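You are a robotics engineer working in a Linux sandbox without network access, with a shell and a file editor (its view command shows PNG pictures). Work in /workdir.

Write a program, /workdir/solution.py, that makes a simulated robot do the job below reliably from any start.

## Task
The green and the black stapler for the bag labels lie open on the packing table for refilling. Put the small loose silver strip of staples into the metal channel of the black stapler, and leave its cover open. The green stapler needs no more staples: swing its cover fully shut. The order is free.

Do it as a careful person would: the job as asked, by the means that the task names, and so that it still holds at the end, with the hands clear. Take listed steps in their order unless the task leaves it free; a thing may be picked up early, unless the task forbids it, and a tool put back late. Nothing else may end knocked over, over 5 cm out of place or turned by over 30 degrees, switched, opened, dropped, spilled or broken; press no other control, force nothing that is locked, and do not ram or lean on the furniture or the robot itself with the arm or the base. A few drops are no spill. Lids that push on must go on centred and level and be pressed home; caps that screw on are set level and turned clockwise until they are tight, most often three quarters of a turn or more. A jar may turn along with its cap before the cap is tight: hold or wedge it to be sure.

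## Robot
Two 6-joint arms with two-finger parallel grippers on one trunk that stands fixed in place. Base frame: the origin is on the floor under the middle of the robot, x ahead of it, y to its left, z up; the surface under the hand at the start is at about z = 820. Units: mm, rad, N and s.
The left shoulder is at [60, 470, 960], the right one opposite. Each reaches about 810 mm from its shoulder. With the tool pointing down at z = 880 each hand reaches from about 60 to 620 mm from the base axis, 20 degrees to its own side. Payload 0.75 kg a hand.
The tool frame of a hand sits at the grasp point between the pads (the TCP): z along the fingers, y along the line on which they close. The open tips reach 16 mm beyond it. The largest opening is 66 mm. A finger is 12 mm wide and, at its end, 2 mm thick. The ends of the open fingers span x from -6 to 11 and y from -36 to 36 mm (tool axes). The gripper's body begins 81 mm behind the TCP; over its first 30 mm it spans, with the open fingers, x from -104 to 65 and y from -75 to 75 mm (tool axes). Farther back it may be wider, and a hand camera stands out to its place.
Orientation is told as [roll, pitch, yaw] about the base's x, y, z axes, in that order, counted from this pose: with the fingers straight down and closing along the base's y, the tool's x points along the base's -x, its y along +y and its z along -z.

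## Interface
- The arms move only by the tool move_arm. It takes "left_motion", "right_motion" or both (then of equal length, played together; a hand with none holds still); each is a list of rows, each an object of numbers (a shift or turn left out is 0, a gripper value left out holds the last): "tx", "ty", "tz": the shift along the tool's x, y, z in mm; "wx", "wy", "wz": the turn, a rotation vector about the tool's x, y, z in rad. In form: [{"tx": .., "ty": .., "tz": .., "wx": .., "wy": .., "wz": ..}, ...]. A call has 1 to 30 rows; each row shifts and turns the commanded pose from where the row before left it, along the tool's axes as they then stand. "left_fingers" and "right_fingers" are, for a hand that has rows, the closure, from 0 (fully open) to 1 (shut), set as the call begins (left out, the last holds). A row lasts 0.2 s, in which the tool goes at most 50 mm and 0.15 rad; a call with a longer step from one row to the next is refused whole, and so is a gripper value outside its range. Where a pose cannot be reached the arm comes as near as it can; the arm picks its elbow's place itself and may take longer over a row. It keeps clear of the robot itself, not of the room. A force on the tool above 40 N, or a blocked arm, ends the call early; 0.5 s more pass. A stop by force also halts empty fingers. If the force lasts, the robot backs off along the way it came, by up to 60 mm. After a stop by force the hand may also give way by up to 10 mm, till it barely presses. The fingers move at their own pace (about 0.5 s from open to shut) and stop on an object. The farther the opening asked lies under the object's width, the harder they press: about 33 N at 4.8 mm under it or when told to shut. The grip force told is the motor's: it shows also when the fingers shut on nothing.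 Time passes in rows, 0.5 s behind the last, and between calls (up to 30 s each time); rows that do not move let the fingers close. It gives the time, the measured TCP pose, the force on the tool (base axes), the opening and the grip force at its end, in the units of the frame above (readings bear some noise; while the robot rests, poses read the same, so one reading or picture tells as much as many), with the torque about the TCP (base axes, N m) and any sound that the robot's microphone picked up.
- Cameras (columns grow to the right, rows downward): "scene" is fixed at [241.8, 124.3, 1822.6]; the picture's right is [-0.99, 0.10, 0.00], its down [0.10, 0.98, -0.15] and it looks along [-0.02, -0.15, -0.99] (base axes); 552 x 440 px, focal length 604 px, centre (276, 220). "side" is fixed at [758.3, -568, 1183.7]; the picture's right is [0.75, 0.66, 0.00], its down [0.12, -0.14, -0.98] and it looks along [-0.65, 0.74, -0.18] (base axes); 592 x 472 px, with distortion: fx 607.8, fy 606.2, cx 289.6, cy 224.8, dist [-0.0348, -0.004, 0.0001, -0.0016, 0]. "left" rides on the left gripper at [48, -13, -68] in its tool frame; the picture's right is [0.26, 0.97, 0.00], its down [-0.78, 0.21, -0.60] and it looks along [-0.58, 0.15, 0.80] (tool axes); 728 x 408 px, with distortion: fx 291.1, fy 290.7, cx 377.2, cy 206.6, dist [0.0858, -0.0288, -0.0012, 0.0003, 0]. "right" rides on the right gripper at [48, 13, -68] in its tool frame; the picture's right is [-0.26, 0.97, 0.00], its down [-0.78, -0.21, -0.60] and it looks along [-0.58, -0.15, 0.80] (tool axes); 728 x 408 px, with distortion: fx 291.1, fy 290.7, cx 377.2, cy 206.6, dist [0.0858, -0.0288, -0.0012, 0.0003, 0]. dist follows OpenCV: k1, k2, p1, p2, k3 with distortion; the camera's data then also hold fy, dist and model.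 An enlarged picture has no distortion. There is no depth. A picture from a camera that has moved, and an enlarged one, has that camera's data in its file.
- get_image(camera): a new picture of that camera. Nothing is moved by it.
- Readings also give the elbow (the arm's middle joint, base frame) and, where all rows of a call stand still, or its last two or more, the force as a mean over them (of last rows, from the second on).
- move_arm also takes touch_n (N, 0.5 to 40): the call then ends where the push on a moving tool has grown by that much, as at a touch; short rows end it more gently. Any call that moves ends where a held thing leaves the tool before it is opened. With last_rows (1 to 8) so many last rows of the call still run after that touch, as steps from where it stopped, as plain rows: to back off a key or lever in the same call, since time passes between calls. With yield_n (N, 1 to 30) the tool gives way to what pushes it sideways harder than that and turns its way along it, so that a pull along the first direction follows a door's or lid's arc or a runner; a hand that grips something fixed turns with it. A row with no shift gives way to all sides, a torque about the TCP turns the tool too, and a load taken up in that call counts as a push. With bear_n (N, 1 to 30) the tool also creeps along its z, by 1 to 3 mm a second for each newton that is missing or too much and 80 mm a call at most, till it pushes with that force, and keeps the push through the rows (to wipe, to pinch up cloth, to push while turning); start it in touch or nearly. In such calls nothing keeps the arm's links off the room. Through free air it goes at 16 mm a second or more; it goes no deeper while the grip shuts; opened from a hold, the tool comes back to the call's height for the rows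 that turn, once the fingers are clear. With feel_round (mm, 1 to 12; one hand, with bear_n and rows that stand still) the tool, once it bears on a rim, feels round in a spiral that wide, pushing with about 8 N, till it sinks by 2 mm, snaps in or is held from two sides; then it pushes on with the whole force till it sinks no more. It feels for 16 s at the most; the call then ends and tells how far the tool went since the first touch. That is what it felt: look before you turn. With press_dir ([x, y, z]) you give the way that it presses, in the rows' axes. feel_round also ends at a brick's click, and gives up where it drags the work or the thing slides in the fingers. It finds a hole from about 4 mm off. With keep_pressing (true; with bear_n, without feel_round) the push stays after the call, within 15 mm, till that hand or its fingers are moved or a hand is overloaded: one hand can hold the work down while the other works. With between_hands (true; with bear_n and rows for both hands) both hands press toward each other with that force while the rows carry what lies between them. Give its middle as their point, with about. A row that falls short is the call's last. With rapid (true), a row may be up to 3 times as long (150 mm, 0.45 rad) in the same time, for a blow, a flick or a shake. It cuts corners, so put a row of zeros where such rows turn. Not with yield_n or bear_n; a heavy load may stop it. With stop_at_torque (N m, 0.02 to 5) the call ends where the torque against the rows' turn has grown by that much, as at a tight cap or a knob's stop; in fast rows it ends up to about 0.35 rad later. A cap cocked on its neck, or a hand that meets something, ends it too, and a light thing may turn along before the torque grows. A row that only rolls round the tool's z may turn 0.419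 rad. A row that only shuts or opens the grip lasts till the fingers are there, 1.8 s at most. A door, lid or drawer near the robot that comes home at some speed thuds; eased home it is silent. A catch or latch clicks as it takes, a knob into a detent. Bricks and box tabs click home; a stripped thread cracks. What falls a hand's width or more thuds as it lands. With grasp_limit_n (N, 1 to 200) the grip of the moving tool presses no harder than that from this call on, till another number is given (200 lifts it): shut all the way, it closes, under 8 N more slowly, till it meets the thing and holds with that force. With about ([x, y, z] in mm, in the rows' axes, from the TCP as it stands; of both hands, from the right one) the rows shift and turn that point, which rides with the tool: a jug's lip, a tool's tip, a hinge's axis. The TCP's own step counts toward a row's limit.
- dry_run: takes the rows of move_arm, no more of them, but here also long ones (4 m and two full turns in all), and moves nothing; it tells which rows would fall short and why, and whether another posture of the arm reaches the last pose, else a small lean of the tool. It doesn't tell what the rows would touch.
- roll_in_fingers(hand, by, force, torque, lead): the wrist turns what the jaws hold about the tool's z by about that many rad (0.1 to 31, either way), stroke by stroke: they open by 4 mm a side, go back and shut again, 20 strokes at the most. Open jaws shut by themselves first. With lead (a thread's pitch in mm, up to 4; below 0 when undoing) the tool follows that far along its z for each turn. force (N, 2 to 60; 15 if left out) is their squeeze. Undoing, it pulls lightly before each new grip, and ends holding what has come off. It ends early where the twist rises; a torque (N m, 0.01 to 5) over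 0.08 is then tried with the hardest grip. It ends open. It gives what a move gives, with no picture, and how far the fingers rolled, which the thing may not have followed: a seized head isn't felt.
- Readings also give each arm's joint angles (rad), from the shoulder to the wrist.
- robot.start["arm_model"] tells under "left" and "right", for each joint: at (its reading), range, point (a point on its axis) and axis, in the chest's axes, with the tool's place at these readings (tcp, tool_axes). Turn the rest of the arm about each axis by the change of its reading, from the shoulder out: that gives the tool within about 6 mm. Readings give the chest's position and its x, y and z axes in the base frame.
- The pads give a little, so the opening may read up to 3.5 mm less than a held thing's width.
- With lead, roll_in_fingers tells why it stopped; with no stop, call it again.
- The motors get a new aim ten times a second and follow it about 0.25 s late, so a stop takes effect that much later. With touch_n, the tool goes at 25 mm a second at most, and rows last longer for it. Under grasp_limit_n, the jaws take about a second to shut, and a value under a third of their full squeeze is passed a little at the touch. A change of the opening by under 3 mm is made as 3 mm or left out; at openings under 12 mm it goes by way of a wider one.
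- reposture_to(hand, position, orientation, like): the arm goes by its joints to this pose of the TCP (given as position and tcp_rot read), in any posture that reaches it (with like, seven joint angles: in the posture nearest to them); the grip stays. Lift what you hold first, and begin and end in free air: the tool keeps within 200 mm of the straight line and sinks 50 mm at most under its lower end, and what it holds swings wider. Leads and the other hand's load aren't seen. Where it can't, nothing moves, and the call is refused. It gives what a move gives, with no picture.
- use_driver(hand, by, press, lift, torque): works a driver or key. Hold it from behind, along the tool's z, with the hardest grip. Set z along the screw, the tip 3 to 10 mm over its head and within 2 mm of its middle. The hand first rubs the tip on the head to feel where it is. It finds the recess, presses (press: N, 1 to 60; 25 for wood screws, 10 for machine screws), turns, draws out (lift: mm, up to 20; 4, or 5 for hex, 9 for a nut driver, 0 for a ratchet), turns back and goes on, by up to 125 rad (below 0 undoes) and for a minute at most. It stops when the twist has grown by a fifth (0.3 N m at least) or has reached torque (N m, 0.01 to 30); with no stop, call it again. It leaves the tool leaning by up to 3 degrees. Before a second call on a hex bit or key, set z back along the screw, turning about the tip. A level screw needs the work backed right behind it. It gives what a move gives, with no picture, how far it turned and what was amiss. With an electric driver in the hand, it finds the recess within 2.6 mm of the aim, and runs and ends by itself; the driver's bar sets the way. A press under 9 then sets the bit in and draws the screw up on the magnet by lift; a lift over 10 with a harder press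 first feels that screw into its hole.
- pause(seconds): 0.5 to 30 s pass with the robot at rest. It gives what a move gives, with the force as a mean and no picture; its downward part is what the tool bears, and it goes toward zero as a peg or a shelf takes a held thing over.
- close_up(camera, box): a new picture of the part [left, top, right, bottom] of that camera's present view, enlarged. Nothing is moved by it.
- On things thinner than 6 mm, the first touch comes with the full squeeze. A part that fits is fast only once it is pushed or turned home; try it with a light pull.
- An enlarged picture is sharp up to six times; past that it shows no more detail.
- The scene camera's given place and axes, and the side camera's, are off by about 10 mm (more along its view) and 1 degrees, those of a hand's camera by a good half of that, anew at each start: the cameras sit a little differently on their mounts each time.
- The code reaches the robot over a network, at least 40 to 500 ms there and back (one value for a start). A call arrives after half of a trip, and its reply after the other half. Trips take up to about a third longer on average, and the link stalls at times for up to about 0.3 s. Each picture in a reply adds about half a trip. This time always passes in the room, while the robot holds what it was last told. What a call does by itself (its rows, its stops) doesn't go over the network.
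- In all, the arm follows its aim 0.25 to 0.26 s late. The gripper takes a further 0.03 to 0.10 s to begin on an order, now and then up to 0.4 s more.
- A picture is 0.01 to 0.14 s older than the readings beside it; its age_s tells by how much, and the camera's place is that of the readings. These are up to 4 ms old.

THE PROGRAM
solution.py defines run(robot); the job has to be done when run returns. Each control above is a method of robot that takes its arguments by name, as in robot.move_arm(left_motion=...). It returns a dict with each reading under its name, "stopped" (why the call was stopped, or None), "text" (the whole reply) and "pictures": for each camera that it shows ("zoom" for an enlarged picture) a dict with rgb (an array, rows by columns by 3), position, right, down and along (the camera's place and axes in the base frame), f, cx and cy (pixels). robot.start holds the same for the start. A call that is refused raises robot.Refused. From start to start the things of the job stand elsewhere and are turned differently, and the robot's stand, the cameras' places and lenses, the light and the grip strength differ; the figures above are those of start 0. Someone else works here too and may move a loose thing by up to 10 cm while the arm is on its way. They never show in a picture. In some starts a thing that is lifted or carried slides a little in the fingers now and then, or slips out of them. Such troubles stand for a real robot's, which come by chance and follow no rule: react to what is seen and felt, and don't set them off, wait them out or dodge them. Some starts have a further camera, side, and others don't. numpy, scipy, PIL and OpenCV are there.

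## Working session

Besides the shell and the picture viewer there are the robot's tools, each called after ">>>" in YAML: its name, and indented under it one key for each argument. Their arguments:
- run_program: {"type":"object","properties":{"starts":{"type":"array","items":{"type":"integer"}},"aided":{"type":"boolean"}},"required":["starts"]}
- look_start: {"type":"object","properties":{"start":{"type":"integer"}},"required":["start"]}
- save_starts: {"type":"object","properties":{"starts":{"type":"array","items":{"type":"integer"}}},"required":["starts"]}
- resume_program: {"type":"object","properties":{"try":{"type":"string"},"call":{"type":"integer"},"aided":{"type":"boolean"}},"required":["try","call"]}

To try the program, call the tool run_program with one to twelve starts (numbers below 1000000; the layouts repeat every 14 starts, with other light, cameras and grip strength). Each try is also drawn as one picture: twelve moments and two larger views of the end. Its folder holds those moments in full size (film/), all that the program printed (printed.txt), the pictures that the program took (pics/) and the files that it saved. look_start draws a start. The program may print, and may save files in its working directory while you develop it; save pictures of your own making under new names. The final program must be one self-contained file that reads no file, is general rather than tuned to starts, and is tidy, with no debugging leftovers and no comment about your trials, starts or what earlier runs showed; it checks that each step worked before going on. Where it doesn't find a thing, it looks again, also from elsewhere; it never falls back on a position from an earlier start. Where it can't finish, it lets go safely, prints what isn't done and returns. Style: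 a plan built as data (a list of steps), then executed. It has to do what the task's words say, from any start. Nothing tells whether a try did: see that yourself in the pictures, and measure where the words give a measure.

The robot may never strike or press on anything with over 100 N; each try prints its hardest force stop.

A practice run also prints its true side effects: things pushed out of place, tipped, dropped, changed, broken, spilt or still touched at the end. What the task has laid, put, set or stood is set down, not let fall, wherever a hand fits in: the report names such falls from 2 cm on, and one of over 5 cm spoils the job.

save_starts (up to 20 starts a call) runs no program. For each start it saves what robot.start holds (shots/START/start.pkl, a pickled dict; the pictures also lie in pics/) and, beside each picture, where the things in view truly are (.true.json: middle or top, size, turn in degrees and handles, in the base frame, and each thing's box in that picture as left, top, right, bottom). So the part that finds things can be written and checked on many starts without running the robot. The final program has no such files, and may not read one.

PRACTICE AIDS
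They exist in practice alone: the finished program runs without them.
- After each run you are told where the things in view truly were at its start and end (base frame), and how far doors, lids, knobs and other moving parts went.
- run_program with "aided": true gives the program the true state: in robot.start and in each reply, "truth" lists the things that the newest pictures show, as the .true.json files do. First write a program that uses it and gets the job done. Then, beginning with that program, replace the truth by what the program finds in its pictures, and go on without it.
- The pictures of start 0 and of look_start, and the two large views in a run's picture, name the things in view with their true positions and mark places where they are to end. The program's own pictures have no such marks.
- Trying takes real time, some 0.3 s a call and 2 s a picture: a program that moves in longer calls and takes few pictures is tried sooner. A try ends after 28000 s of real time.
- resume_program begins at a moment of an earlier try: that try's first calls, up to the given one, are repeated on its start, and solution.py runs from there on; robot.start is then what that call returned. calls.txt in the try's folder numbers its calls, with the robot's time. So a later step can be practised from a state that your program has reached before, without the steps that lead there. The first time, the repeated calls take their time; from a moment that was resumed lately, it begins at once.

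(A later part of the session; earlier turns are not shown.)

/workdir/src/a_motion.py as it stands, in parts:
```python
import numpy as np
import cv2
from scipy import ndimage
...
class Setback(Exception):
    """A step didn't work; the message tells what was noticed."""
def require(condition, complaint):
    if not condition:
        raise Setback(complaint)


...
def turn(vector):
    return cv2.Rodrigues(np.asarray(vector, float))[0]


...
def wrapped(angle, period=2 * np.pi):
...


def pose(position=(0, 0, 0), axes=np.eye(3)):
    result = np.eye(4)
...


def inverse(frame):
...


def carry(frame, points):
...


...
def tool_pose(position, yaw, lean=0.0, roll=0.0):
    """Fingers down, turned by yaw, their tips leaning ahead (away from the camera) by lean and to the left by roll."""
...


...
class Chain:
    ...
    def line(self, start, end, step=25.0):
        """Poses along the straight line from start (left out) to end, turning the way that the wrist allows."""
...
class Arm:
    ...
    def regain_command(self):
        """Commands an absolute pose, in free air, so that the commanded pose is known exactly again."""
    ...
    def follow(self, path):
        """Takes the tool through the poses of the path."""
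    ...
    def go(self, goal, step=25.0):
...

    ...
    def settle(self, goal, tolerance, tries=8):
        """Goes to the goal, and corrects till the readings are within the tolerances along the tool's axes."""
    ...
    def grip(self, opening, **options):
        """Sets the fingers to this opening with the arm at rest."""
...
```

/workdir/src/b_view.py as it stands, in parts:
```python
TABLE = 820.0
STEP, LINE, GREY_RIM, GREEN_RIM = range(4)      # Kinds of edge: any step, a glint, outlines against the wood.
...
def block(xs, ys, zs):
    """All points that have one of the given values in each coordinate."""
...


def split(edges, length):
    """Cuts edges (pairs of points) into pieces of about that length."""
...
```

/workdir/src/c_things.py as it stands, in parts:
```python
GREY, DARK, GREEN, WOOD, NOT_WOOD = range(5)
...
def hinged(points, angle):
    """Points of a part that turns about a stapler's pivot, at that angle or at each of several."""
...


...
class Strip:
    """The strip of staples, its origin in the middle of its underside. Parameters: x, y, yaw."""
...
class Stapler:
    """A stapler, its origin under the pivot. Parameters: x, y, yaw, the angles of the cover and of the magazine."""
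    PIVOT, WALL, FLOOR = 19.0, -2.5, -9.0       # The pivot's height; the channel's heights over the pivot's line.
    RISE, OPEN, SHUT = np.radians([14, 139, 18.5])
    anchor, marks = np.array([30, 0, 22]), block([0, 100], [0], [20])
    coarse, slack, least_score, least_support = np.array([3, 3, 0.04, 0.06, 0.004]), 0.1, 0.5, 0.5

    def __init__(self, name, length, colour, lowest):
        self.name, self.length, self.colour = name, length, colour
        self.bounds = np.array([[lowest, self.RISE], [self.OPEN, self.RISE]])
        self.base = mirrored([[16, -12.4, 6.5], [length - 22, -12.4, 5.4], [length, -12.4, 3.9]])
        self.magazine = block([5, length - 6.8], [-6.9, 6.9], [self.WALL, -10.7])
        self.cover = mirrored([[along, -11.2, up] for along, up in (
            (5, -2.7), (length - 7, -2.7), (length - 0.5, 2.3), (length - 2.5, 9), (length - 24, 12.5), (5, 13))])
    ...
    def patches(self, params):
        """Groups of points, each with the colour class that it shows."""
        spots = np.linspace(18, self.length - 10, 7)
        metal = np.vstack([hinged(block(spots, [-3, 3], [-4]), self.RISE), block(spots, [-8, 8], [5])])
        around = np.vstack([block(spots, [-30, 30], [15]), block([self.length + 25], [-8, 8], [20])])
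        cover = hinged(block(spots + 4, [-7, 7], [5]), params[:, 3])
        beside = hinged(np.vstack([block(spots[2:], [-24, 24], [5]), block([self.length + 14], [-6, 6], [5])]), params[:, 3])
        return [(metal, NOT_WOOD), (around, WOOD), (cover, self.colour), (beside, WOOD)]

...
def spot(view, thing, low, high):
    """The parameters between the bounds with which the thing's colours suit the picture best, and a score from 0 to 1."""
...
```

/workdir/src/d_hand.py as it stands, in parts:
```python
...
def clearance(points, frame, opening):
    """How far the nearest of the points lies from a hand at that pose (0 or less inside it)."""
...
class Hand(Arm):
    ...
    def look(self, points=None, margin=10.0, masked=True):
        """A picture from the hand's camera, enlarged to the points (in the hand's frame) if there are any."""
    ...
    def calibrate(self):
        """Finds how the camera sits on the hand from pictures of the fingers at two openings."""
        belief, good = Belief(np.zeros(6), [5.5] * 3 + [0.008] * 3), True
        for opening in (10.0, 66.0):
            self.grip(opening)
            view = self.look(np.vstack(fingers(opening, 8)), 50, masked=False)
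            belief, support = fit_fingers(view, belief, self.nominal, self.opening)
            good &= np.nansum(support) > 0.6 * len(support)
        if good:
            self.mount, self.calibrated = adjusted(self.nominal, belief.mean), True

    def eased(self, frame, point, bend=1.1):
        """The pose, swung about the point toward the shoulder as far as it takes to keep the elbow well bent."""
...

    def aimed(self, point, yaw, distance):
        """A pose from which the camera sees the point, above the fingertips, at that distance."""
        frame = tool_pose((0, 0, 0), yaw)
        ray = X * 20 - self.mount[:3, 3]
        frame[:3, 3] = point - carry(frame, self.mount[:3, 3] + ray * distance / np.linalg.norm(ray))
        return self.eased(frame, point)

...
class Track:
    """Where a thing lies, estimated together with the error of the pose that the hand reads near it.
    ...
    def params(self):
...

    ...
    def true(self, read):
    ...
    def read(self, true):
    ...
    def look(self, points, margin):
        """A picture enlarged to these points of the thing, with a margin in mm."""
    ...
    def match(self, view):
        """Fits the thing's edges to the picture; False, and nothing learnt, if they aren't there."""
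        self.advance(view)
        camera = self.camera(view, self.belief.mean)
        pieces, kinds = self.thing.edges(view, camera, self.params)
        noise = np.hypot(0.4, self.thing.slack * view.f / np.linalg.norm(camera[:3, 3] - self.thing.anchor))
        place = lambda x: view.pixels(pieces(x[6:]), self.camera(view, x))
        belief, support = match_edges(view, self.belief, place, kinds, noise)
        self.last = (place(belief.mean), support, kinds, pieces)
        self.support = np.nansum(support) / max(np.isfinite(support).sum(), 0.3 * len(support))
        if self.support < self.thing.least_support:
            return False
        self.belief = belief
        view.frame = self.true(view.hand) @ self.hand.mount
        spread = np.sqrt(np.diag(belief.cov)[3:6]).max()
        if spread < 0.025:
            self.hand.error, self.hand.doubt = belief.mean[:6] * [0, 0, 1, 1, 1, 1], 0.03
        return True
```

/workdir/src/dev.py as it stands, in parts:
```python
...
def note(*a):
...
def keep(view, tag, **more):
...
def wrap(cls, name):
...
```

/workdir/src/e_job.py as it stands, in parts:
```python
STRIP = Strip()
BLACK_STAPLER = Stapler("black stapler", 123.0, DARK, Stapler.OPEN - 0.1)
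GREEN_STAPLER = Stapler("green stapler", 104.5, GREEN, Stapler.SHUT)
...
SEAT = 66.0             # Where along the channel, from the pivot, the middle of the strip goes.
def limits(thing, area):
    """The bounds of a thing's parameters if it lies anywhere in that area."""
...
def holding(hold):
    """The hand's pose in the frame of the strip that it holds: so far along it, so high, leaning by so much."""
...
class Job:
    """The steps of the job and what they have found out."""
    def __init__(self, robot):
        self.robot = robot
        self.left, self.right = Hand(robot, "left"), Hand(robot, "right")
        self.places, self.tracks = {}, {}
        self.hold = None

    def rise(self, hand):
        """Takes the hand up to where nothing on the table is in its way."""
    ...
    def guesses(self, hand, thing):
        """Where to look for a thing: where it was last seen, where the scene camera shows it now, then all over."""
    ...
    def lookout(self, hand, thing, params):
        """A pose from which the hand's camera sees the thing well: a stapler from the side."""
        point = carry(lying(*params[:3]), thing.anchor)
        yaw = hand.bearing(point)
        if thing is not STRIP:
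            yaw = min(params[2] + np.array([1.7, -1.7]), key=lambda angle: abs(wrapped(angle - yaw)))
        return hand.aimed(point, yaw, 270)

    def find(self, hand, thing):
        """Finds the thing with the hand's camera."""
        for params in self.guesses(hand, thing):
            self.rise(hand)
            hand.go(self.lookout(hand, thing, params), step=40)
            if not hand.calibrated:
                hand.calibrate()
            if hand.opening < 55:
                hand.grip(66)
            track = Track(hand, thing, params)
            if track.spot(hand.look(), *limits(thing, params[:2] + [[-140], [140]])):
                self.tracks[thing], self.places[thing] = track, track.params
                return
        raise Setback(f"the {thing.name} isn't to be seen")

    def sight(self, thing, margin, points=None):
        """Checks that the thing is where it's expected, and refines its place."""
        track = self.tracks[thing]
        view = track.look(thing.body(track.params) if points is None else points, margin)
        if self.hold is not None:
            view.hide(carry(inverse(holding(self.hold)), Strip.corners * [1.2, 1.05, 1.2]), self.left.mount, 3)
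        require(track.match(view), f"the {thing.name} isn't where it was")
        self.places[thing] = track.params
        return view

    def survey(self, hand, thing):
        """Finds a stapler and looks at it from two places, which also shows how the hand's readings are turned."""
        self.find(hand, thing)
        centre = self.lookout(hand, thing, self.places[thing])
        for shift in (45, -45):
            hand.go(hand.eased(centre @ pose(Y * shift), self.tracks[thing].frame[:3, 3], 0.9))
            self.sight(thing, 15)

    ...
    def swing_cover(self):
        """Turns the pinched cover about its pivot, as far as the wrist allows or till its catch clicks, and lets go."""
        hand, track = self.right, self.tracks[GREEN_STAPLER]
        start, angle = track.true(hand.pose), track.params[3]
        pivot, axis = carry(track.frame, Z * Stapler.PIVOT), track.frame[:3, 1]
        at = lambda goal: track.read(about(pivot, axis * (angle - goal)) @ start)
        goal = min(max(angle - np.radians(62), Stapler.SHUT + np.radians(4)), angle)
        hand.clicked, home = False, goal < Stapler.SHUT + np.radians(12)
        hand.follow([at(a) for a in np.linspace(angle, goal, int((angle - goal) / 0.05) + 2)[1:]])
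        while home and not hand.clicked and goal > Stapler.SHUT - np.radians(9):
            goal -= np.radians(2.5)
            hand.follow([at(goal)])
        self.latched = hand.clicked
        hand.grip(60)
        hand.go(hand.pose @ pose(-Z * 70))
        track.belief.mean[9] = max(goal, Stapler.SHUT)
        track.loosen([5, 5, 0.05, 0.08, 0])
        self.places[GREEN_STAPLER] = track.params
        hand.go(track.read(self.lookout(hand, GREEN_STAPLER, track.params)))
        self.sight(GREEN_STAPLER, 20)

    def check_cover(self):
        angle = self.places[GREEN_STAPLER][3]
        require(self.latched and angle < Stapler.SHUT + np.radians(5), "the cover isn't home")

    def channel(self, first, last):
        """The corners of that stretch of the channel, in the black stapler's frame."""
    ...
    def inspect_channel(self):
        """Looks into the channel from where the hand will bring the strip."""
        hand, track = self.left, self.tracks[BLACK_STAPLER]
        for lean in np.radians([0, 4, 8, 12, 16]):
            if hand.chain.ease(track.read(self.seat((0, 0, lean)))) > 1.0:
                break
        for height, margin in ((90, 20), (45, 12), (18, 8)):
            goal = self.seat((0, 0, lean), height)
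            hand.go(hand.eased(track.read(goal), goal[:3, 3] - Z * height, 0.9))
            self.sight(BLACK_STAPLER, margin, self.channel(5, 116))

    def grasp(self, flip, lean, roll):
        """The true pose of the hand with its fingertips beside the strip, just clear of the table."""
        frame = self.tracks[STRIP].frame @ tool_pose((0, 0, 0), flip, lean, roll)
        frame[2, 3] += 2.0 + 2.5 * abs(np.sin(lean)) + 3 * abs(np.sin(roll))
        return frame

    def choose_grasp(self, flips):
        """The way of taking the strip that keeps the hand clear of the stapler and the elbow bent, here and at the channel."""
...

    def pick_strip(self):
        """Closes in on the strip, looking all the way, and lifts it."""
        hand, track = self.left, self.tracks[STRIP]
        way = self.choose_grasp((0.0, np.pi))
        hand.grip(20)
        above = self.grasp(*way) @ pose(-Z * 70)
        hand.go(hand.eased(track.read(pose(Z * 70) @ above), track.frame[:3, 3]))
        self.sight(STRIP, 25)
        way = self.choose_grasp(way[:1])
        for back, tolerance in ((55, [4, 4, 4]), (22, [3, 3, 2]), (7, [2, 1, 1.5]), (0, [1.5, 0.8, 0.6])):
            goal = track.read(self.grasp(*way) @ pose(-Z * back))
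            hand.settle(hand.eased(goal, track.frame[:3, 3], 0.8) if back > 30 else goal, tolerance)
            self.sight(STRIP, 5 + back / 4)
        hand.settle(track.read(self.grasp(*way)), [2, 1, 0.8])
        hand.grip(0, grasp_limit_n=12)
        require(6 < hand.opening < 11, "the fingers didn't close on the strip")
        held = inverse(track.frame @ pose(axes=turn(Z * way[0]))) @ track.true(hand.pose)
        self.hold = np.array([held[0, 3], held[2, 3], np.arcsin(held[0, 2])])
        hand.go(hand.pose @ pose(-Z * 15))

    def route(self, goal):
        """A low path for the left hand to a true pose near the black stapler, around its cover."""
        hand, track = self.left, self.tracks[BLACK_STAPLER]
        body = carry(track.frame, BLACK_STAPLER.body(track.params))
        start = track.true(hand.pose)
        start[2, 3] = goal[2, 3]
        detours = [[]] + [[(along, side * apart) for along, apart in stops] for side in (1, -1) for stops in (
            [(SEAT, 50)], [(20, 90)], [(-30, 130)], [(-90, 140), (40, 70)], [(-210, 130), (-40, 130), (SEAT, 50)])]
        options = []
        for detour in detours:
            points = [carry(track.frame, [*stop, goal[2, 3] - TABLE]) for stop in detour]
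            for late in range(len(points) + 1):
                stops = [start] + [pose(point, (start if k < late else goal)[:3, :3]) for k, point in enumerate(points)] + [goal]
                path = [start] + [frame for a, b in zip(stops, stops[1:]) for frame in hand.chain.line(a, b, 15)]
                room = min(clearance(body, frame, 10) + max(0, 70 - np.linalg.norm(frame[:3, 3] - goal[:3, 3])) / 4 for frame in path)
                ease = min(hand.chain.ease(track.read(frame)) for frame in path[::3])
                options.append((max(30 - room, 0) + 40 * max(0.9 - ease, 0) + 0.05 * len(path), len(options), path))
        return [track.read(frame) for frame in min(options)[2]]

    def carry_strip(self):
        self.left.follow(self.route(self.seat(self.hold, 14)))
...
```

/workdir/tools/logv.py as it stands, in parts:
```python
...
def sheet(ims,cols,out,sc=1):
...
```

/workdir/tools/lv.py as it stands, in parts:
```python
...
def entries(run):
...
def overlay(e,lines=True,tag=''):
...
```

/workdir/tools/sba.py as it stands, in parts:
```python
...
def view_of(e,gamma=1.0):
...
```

View /workdir/view/m1.png

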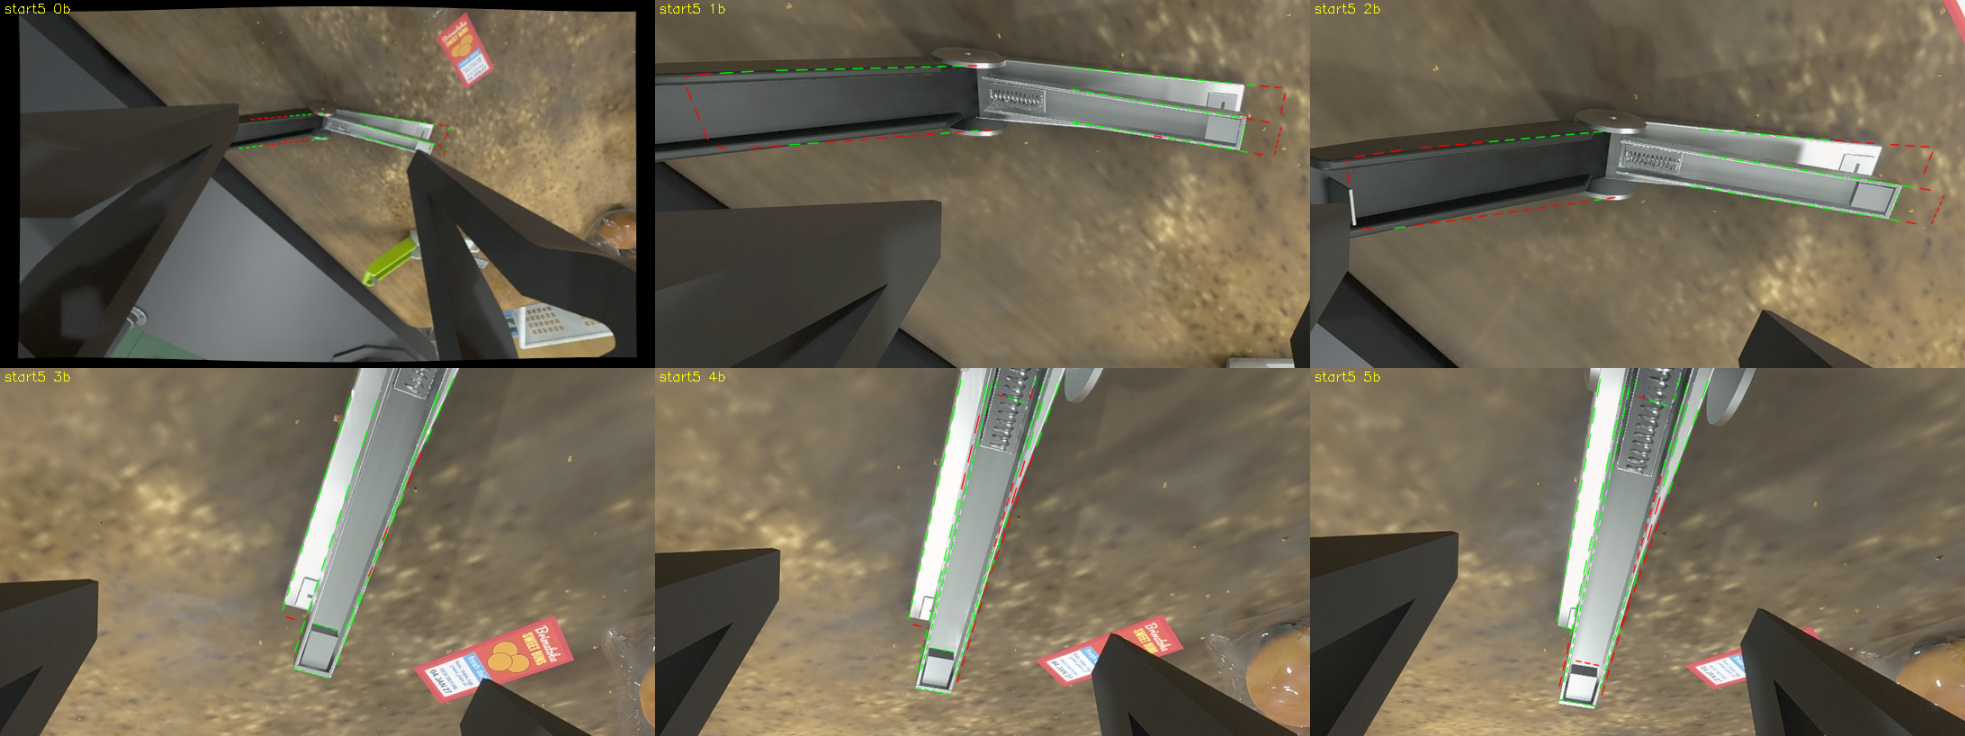

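View /workdir/view/m.png

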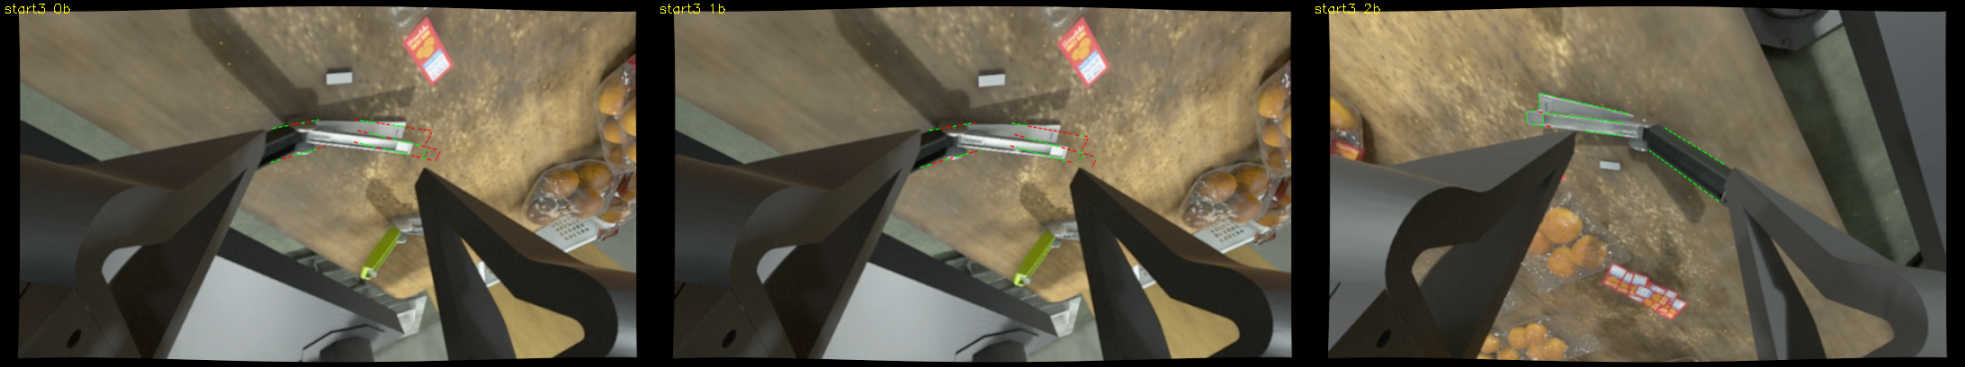

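```bash
cd /workdir/tools && cat > rs.py <<'EOF'
# replay Track.spot on logged wide views
from sba import *
import time
class H: pass
def stub(e):
    h=H(); h.mount=e['mount']; h.error=np.zeros(6); h.doubt=0.06; return h
THING={t.name:t for t in (STRIP,BLACK_STAPLER,GREEN_STAPLER)}
if __name__=='__main__':
    ims=[]
    for run in sys.argv[1].split(','):
        for e in entries(run):
            if e['f']<300 and 'thing' in e and e['tag'][-1] in sys.argv[2]:
                v=view_of(e); th=THING[e['thing']]; p=e['prior'][0][6:]; t=Track(stub(e),th,p); t0=time.time()
                ok=t.spot(v,*limits(th,p[:2]+[[-140],[140]]))
                print(run,e['tag'],ok,f'{t.score:.2f} {t.support:.2f}',t.params[:2],np.degrees(t.params[2:]),f'{time.time()-t0:.1f}s')
                ims.append(overlay(dict(rgb=e['rgb'],tag=e['tag'],ends=t.last[0],support=t.last[1]),True,run)[:250,150:600])
    sheet(ims,4,'/workdir/view/m.png',1.0)
EOF
python3 rs.py 017_start5,017_start3,017_start7,017_start13,016_start2,014_start7,014_start8,012_start2,011_start2 bg; cat off.py | head -50
```

```text
017_start5 0b True 0.80 0.75 [332.86  58.35] [-48.56 141.96  14.05] 0.8s
017_start3 0b False 0.65 0.47 [411.74   3.27] [-55.69 134.43  14.  ] 0.6s
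017_start3 1b False 0.63 0.45 [412.8    1.77] [-58.41 133.27  14.  ] 0.6s
017_start3 2b True 0.87 0.97 [381.79  35.86] [-42.74 135.76  13.97] 0.6s
017_start7 0b True 0.90 1.00 [384.12 -27.95] [-47.99 136.15  13.79] 0.8s
017_start13 0b True 0.87 0.99 [328.2   75.92] [-46.89 135.45  14.1 ] 0.6s
# offline stand-ins for the logged runs 009*
from base import *
import time
load('a_motion','b_view','c_things','d_hand',g=globals())
class H: pass
def hand(L,side):
    h=H(); h.error=np.zeros(6); h.doubt=0.06; c='c'+side[0]
    v=View(L[c+'66']['pic']); h.nominal=inverse(L[c+'66']['tool']@TIP)@v.frame
    b=Belief(np.zeros(6),[5.5]*3+[.008]*3)
    for t in(c+'66',c+'10'): b,s=fit_fingers(View(L[t]['pic']),b,h.nominal,L[t]['opening'])
    h.mount=adjusted(h.nominal,b.mean); return h
def view(L,h,t):
    v=View(L[t]['pic']); v.hand=v.frame@inverse(h.nominal); v.tag=t
    for c in fingers(L[t]['opening'],55): v.hide(c,h.mount,4)
    return v
def logs(pat='009*'):
    for r in sorted(glob.glob('/workdir/runs/'+pat)): yield r.split('start')[1],{e['tag']:e for e in pickle.load(open(r+'/log.pkl','rb'))}
def tr(L,t):
    return {x['name']:x for x in L[t]['truth']}
def pic(v,T,tag='',sc=1):
    e,s=T.last[:2]; im=draw(v,e[s>0.3],tag=f'{tag} {v.tag} {T.support:.2f}',sc=sc); return draw(v,e[s<=0.3],col=(0,0,255),im=im,sc=sc)Traceback (most recent call last):
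  File "/workdir/tools/rs.py", line 11, in <module>
    for e in entries(run):
             ~~~~~~~^^^^^
  File "/workdir/tools/lv.py", line 5, in entries
    with open(sorted(glob.glob(f'/workdir/runs/{run}*'))[-1]+'/log.pkl','rb') as f:
         ~~~~^^^^^^^^^^^^^^^^^^^^^^^^^^^^^^^^^^^^^^^^^^^^^^^^^^^^^^^^^^^^^^^^
FileNotFoundError: [Errno 2] No such file or directory: '/workdir/runs/016_start2/log.pkl'
```

```bash
cd /workdir && python3 - <<'EOF'
import re
p='src/c_things.py'; s=open(p).read()
s=s.replace("""        around = np.vstack([block(spots, [-30, 30], [15]), block([self.length + 25], [-8, 8], [20])])
""","""        nose = np.vstack([hinged(block([self.length - 14], [-3, 3], [-4]), self.RISE), block([self.length - 6], [-8, 8], [4])])
        around = np.vstack([block(spots, [-30, 30], [15]), block([self.length + 25], [-8, 8], [20])])
""")
s=s.replace("return [(metal, NOT_WOOD), (around, WOOD), (cover, self.colour), (beside, WOOD)]","return [(metal, NOT_WOOD), (nose, NOT_WOOD), (around, WOOD), (cover, self.colour), (beside, WOOD)]")
open(p,'w').write(s)
EOF
cd tools && python3 rs.py 017_start5,017_start3,017_start7,017_start13 bg; ls; ls ../shots/0 ../shots/0/pics
```

```text
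017_start5 0b True 0.79 0.97 [326.19  73.84] [-46.69 137.84  14.04] 0.9s
017_start3 0b True 0.66 1.00 [379.5   27.07] [-43.47 135.12  14.08] 0.7s
017_start3 1b True 0.62 0.98 [379.73  21.46] [-42.89 136.96  14.  ] 0.7s
017_start3 2b True 0.90 0.97 [381.83  35.86] [-42.69 135.75  13.97] 0.7s
017_start7 0b True 0.92 1.00 [381.12 -24.26] [-47.27 135.77  13.85] 0.6s
017_start13 0b True 0.90 0.98 [328.21  75.93] [-46.82 135.59  14.1 ] 0.8s
ba.py
base.py
build.sh
col.py
cross.py
fing.py
fing2.py
geo.py
gfit.py
idplot.py
lib0.py
logv.py
lv.py
mont.py
off.py
orth.py
reach.py
rs.py
sba.py
sect.py
shape.py
spot1.py
summ.py
trk1.py
trk2.py
../shots/0:
pics
start.pkl

../shots/0/pics:
000_left.json
000_left.png
000_left.true.json
000_right.json
000_right.png
000_right.true.json
000_scene.json
000_scene.png
000_scene.true.json
000_side.json
000_side.png
000_side.true.json
```

```bash
cd /workdir && python3 - <<'EOF'
p='src/d_hand.py'; s=open(p).read()
s=s.replace("""        self.support = np.nansum(support) / max(np.isfinite(support).sum(), 0.3 * len(support))
""","""        support = support[kinds != LINE]
        self.support = np.nansum(support) / max(np.isfinite(support).sum(), 0.3 * len(support))
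""")
s=s.replace("""    def aimed(self, point, yaw, distance):
        \"\"\"A pose from which the camera sees the point, above the fingertips, at that distance.\"\"\"
        frame = tool_pose((0, 0, 0), yaw)
        ray = X * 20 - self.mount[:3, 3]""","""    def aimed(self, point, yaw, distance):
        \"\"\"A pose from which the camera sees the point, above the fingertips, at that distance.\"\"\"
        frame = tool_pose((0, 0, 0), yaw)
        ray = X * 25 - self.mount[:3, 3]""")
s=s.replace("for opening in (10.0, 66.0):","for opening in (66.0, 12.0):")
open(p,'w').write(s)
p='src/c_things.py'; s=open(p).read()
s=s.replace("np.array([3, 3, 0.04, 0.06, 0.004]), 0.1, 0.5, 0.5","np.array([3, 3, 0.04, 0.06, 0.004]), 0.1, 0.5, 0.7")
open(p,'w').write(s)

p='src/e_job.py'; s=open(p).read()
s=s.replace("""        self.hold = None

    def rise""","""        self.hold, self.shut, self.loaded = None, False, False

    def rise""",1)
s=s.replace("""            yaw = min(params[2] + np.array([1.7, -1.7]), key=lambda angle: abs(wrapped(angle - yaw)))
""","""            yaw = min(params[2] + np.array([1.7, -1.7]), key=lambda angle: abs(wrapped(angle - yaw / 3)))
""")
s=s.replace("""        for params in self.guesses(hand, thing):
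            self.rise(hand)""","""        self.tracks.pop(thing, None)
        for params in self.guesses(hand, thing):
            self.rise(hand)""")
s=s.replace("""            if hand.opening < 55:
                hand.grip(66)
""","""            if abs(hand.opening - 14) > 5:
                hand.grip(14)
""")
s=s.replace("""        require(track.match(view), f"the {thing.name} isn't where it was")
""","""        if not track.match(view):
            self.doubted.add(thing)
            raise Setback(f"the {thing.name} isn't where it was")
""")
s=s.replace("self.places, self.tracks = {}, {}","self.places, self.tracks, self.doubted = {}, {}, set()")
a=s.index("    def pick_strip"); 
s=s[:a]+'''    def pick_strip(self):
        """Closes in on the strip, looking all the way, and lifts it."""
        hand, track = self.left, self.tracks[STRIP]
        way = self.choose_grasp((0.0, np.pi))
        hand.grip(18)
        above = self.grasp(*way) @ pose(-Z * 70)
        hand.go(hand.eased(track.read(pose(Z * 70) @ above), track.frame[:3, 3]))
        self.sight(STRIP, 25)
        way = self.choose_grasp(way[:1])
        for back, tolerance in ((55, [4, 4, 4]), (22, [3, 3, 2]), (7, [2, 1, 1.5]), (0, [1.5, 0.8, 0.6])):
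            goal = track.read(self.grasp(*way) @ pose(-Z * back))
            hand.settle(hand.eased(goal, track.frame[:3, 3], 0.8) if back > 30 else goal, tolerance)
            self.sight(STRIP, 5 + back / 4)
        hand.settle(track.read(self.grasp(*way)), [2, 1, 0.7])
        hand.grip(0, grasp_limit_n=15)
        held = inverse(track.frame @ pose(axes=turn(Z * way[0]))) @ track.true(hand.pose)
        self.hold, self.source = np.array([held[0, 3], held[2, 3], np.arcsin(held[0, 2])]), hand.pose
        hand.go(hand.pose @ pose(-Z * 9))
        require(6 < hand.opening < 11, "the fingers don't hold the strip")

    def route(self, goal):
        """A path for the left hand to a true pose, around the black stapler's cover and low over the table."""
        hand, track = self.left, self.tracks[BLACK_STAPLER]
        body = carry(track.frame, BLACK_STAPLER.body(track.params))
        level = self.seat(self.hold, 10)[2, 3]
        start, end = (pose(Z * (level - frame[2, 3])) @ frame for frame in (track.true(hand.pose), goal))
        seat = self.seat(self.hold, 10)[:3, 3]
        detours = [[]] + [[(along, side * apart) for along, apart in stops][::order] for side in (1, -1) for order in (1, -1) for stops in (
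            [(SEAT, 50)], [(20, 90)], [(-30, 130)], [(-90, 140), (40, 70)], [(-210, 130), (-40, 130), (SEAT, 50)])]
        options = []
        for detour in dict.fromkeys(map(tuple, detours)):
            points = [carry(track.frame, [*stop, level - TABLE]) for stop in detour]
            for late in range(len(points) + 1):
                stops = [start] + [pose(point, (start if k < late else end)[:3, :3]) for k, point in enumerate(points)] + [end]
                path = [start] + [frame for a, b in zip(stops, stops[1:]) for frame in hand.chain.line(a, b, 15)]
                rooms = np.array([clearance(body, frame, 10) for frame in path])
                excused = np.array([max(0, 80 - np.linalg.norm(frame[:3, 3] - seat)) / 4 for frame in path])
                ease = min(hand.chain.ease(track.read(frame)) for frame in path[::3])
                cost = max(30 - (rooms + excused).min(), 0) + 40 * max(0.9 - ease, 0) + 0.05 * len(path)
                options.append((cost, len(options), path, rooms))
        path, rooms = min(options)[2:]
        return [track.read(pose(-Z * np.clip(room - 25, 0, level - TABLE - 12)) @ frame) for frame, room in zip(path, rooms)]

    def carry_strip(self):
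        self.left.follow(self.route(self.seat(self.hold, 10)))
        self.sight(BLACK_STAPLER, 8, self.channel(5, 116))

    def insert_strip(self):
        hand, track = self.left, self.tracks[BLACK_STAPLER]
        for height, tolerance in ((3.5, [4, 0.4, 1.0]), (0.0, [5, 0.3, 0.7])):
            hand.settle(track.read(self.seat(self.hold, height)), tolerance)
            self.sight(BLACK_STAPLER, 4, self.channel(25, SEAT + 10))
        hand.settle(track.read(self.seat(self.hold, 0.0)), [5, 0.4, 0.9])
        require(6 < hand.opening < 11, "the fingers don't hold the strip")
        hand.grip(20)
        self.hold = None
        hand.go(hand.pose @ pose(-Z * 20))

    def check_strip(self):
        self.loaded = True

    def let_go(self, hand):
        """After a setback: sets down what the hand still holds, and withdraws it."""
        if hand is self.left and self.hold is not None and hand.opening > 4:
            hand.go(hand.pose @ pose(-Z * 10))
            hand.regain_command()
            hand.follow(self.route(self.tracks[BLACK_STAPLER].true(self.source)))
            hand.settle(self.source, [3, 3, 1])
        self.hold = None
        hand.grip(max(hand.opening + 10, 18))
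        self.rise(hand)
'''
s=s.replace("frame[2, 3] += 2.0 + 2.5 * abs(np.sin(lean)) + 3 * abs(np.sin(roll))","frame[2, 3] += 1.2 + 3 * abs(np.sin(lean)) + 5 * abs(np.sin(roll))")
s=s.replace('''    def check_cover(self):
        angle = self.places[GREEN_STAPLER][3]
        require(self.latched and angle < Stapler.SHUT + np.radians(5), "the cover isn't home")
''','')
s=s.replace("""        self.latched = hand.clicked
""","")
s=s.replace("""        self.sight(GREEN_STAPLER, 20)
""","""        self.sight(GREEN_STAPLER, 20)
        self.shut = hand.clicked and track.params[3] < Stapler.SHUT + np.radians(5)
""")
s=s.replace("""        self.find(hand, thing)
        centre""","""        if thing in self.tracks and thing not in self.doubted:
            return
        self.find(hand, thing)
        self.doubted.discard(thing)
        centre""")
s=s.replace("""        hand, track = self.left, self.tracks[BLACK_STAPLER]
        for lean in np.radians([0, 4, 8, 12, 16]):""","""        hand, track = self.left, self.tracks[BLACK_STAPLER]
        hand.grip(45)
        for lean in np.radians([0, 4, 8, 12, 16]):""")
open(p,'w').write(s)
open('src/f_plan.py','w').write('''

def make_plan(job):
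    """The tasks: what each is to bring about, its hand, the test that it's done, and its steps with their arguments."""
    return [
        Task("shut the green stapler", job.right, lambda: job.shut, [
            (job.survey, job.right, GREEN_STAPLER),
            (job.pinch_cover,),
            (job.swing_cover,),
            (job.pinch_cover,),
            (job.swing_cover,)]),
        Task("put the strip into the black stapler", job.left, lambda: job.loaded, [
            (job.survey, job.left, BLACK_STAPLER),
            (job.inspect_channel,),
            (job.find, job.left, STRIP),
            (job.pick_strip,),
            (job.carry_strip,),
            (job.insert_strip,),
            (job.check_strip,)])]


def attempt(robot, steps, done=lambda: False):
    """Runs the steps till they are through, the task is done, or one of them fails."""
    try:
        for action, *arguments in steps:
            action(*arguments)
            if done():
                break
    except (Setback, robot.Refused) as trouble:
        print(f"{action.__name__}: {trouble}")
        return False
    return True


def run(robot):
    job = Job(robot)
    plan = make_plan(job)
    for task in plan:
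        for _ in range(ATTEMPTS):
            if not attempt(robot, task.steps, task.done):
                attempt(robot, [(job.let_go, task.hand)])
            if task.done():
                break
        attempt(robot, [(job.park, task.hand)])
    for task in plan:
        print("Done:" if task.done() else "Not done:", task.goal)
''')
s=open('src/f_plan.py').read()
s='''

Task = namedtuple("Task", "goal hand done steps")
ATTEMPTS = 6
'''+s
open('src/f_plan.py','w').write(s)
p='src/a_motion.py'; s=open(p).read()
s=s.replace("import numpy as np\n","from collections import namedtuple\n\nimport numpy as np\n",1)
open(p,'w').write(s)
EOF
cat >> src/dev.py <<'EOF'
def held_pic(J, tag):
    hand = J.left
    note('  ', keep(hand.look(carry(inverse(holding(J.hold)), Strip.corners), 12), tag, mount=hand.mount, hold=J.hold, opening=hand.opening), J.hold * [1, 1, 57.3], hand.opening)
@wrap(Job, 'pick_strip')
def _(inner, self):
    inner(self); held_pic(self, 'held')
@wrap(Job, 'carry_strip')
def _(inner, self):
    inner(self); held_pic(self, 'held')
def chan_pic(J, tag, a=25, b=100):
    track, hand = J.tracks[BLACK_STAPLER], J.left
    v = J.sight(BLACK_STAPLER, 8, J.channel(5, 116))
    v = track.look(J.channel(a, b), 2)
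    keep(v, tag, mount=hand.mount, opening=hand.opening, post=(track.belief.mean.copy(), track.belief.cov))
def chan_views(J, tag):
    track, hand = J.tracks[BLACK_STAPLER], J.left
    hand.grip(45)
    chan_pic(J, tag + 'A')
    point = carry(track.frame, [60, 0, 30])
    for name, yaw in (('B', 1.57), ('C', -1.57)):
        goal = tool_pose((0, 0, 0), track.params[2] + yaw)
        goal[:3, 3] = point + Z * 40 + goal[:3, 0] * 35
        if hand.chain.ease(track.read(goal)) < 0.8: note('no view', name); continue
        hand.go(pose(Z * 60) @ hand.pose @ pose(X * -10)); hand.go(pose(Z * 40) @ track.read(goal)); hand.go(track.read(goal))
        try: chan_pic(J, tag + name)
        except Setback as e: note(e)
        break
@wrap(Job, 'check_strip')
def _(inner, self):
    inner(self); chan_views(self, 'end')
@wrap(Job, 'inspect_channel')
def _(inner, self):
    inner(self); chan_pic(self, 'emptyA')
for _name in ('survey', 'pinch_cover', 'swing_cover', 'inspect_channel', 'find', 'pick_strip', 'carry_strip', 'insert_strip', 'check_strip', 'let_go', 'overview'):
    def _make(name, inner):
        def f(self, *a):
            note('>', name)
            try: return inner(self, *a)
            except Setback as e: note('SETBACK', name, e); raise
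        f.__name__ = name; return f
    setattr(Job, _name, _make(_name, getattr(Job, _name)))
EOF
cat > tools/dev.sh <<'EOF'
#!/bin/bash
cd /workdir; tools/build.sh src/a_motion.py src/b_view.py src/c_things.py src/d_hand.py src/e_job.py src/f_plan.py src/dev.py "$@"
EOF
chmod +x tools/dev.sh; tools/dev.sh; grep -n "def guesses" -A12 src/e_job.py
```

```text
55:    def guesses(self, hand, thing):
56-        """Where to look for a thing: where it was last seen, where the scene camera shows it now, then all over."""
57-        if thing in self.places:
58-            yield self.places.pop(thing)
59-        self.overview()
60-        if thing in self.places:
61-            yield self.places.pop(thing)
62-        side = 1 if hand is self.left else -1
63-        for x, y in ((330, 60), (330, 200), (330, 340), (430, 270), (430, 130), (400, 0)):
64-            yield np.r_[x, side * y, hand.bearing(np.array([x, side * y, 0])), thing.bounds[1]]
65-
66-    def lookout(self, hand, thing, params):
67-        """A pose from which the hand's camera sees the thing well: a stapler from the side."""
```

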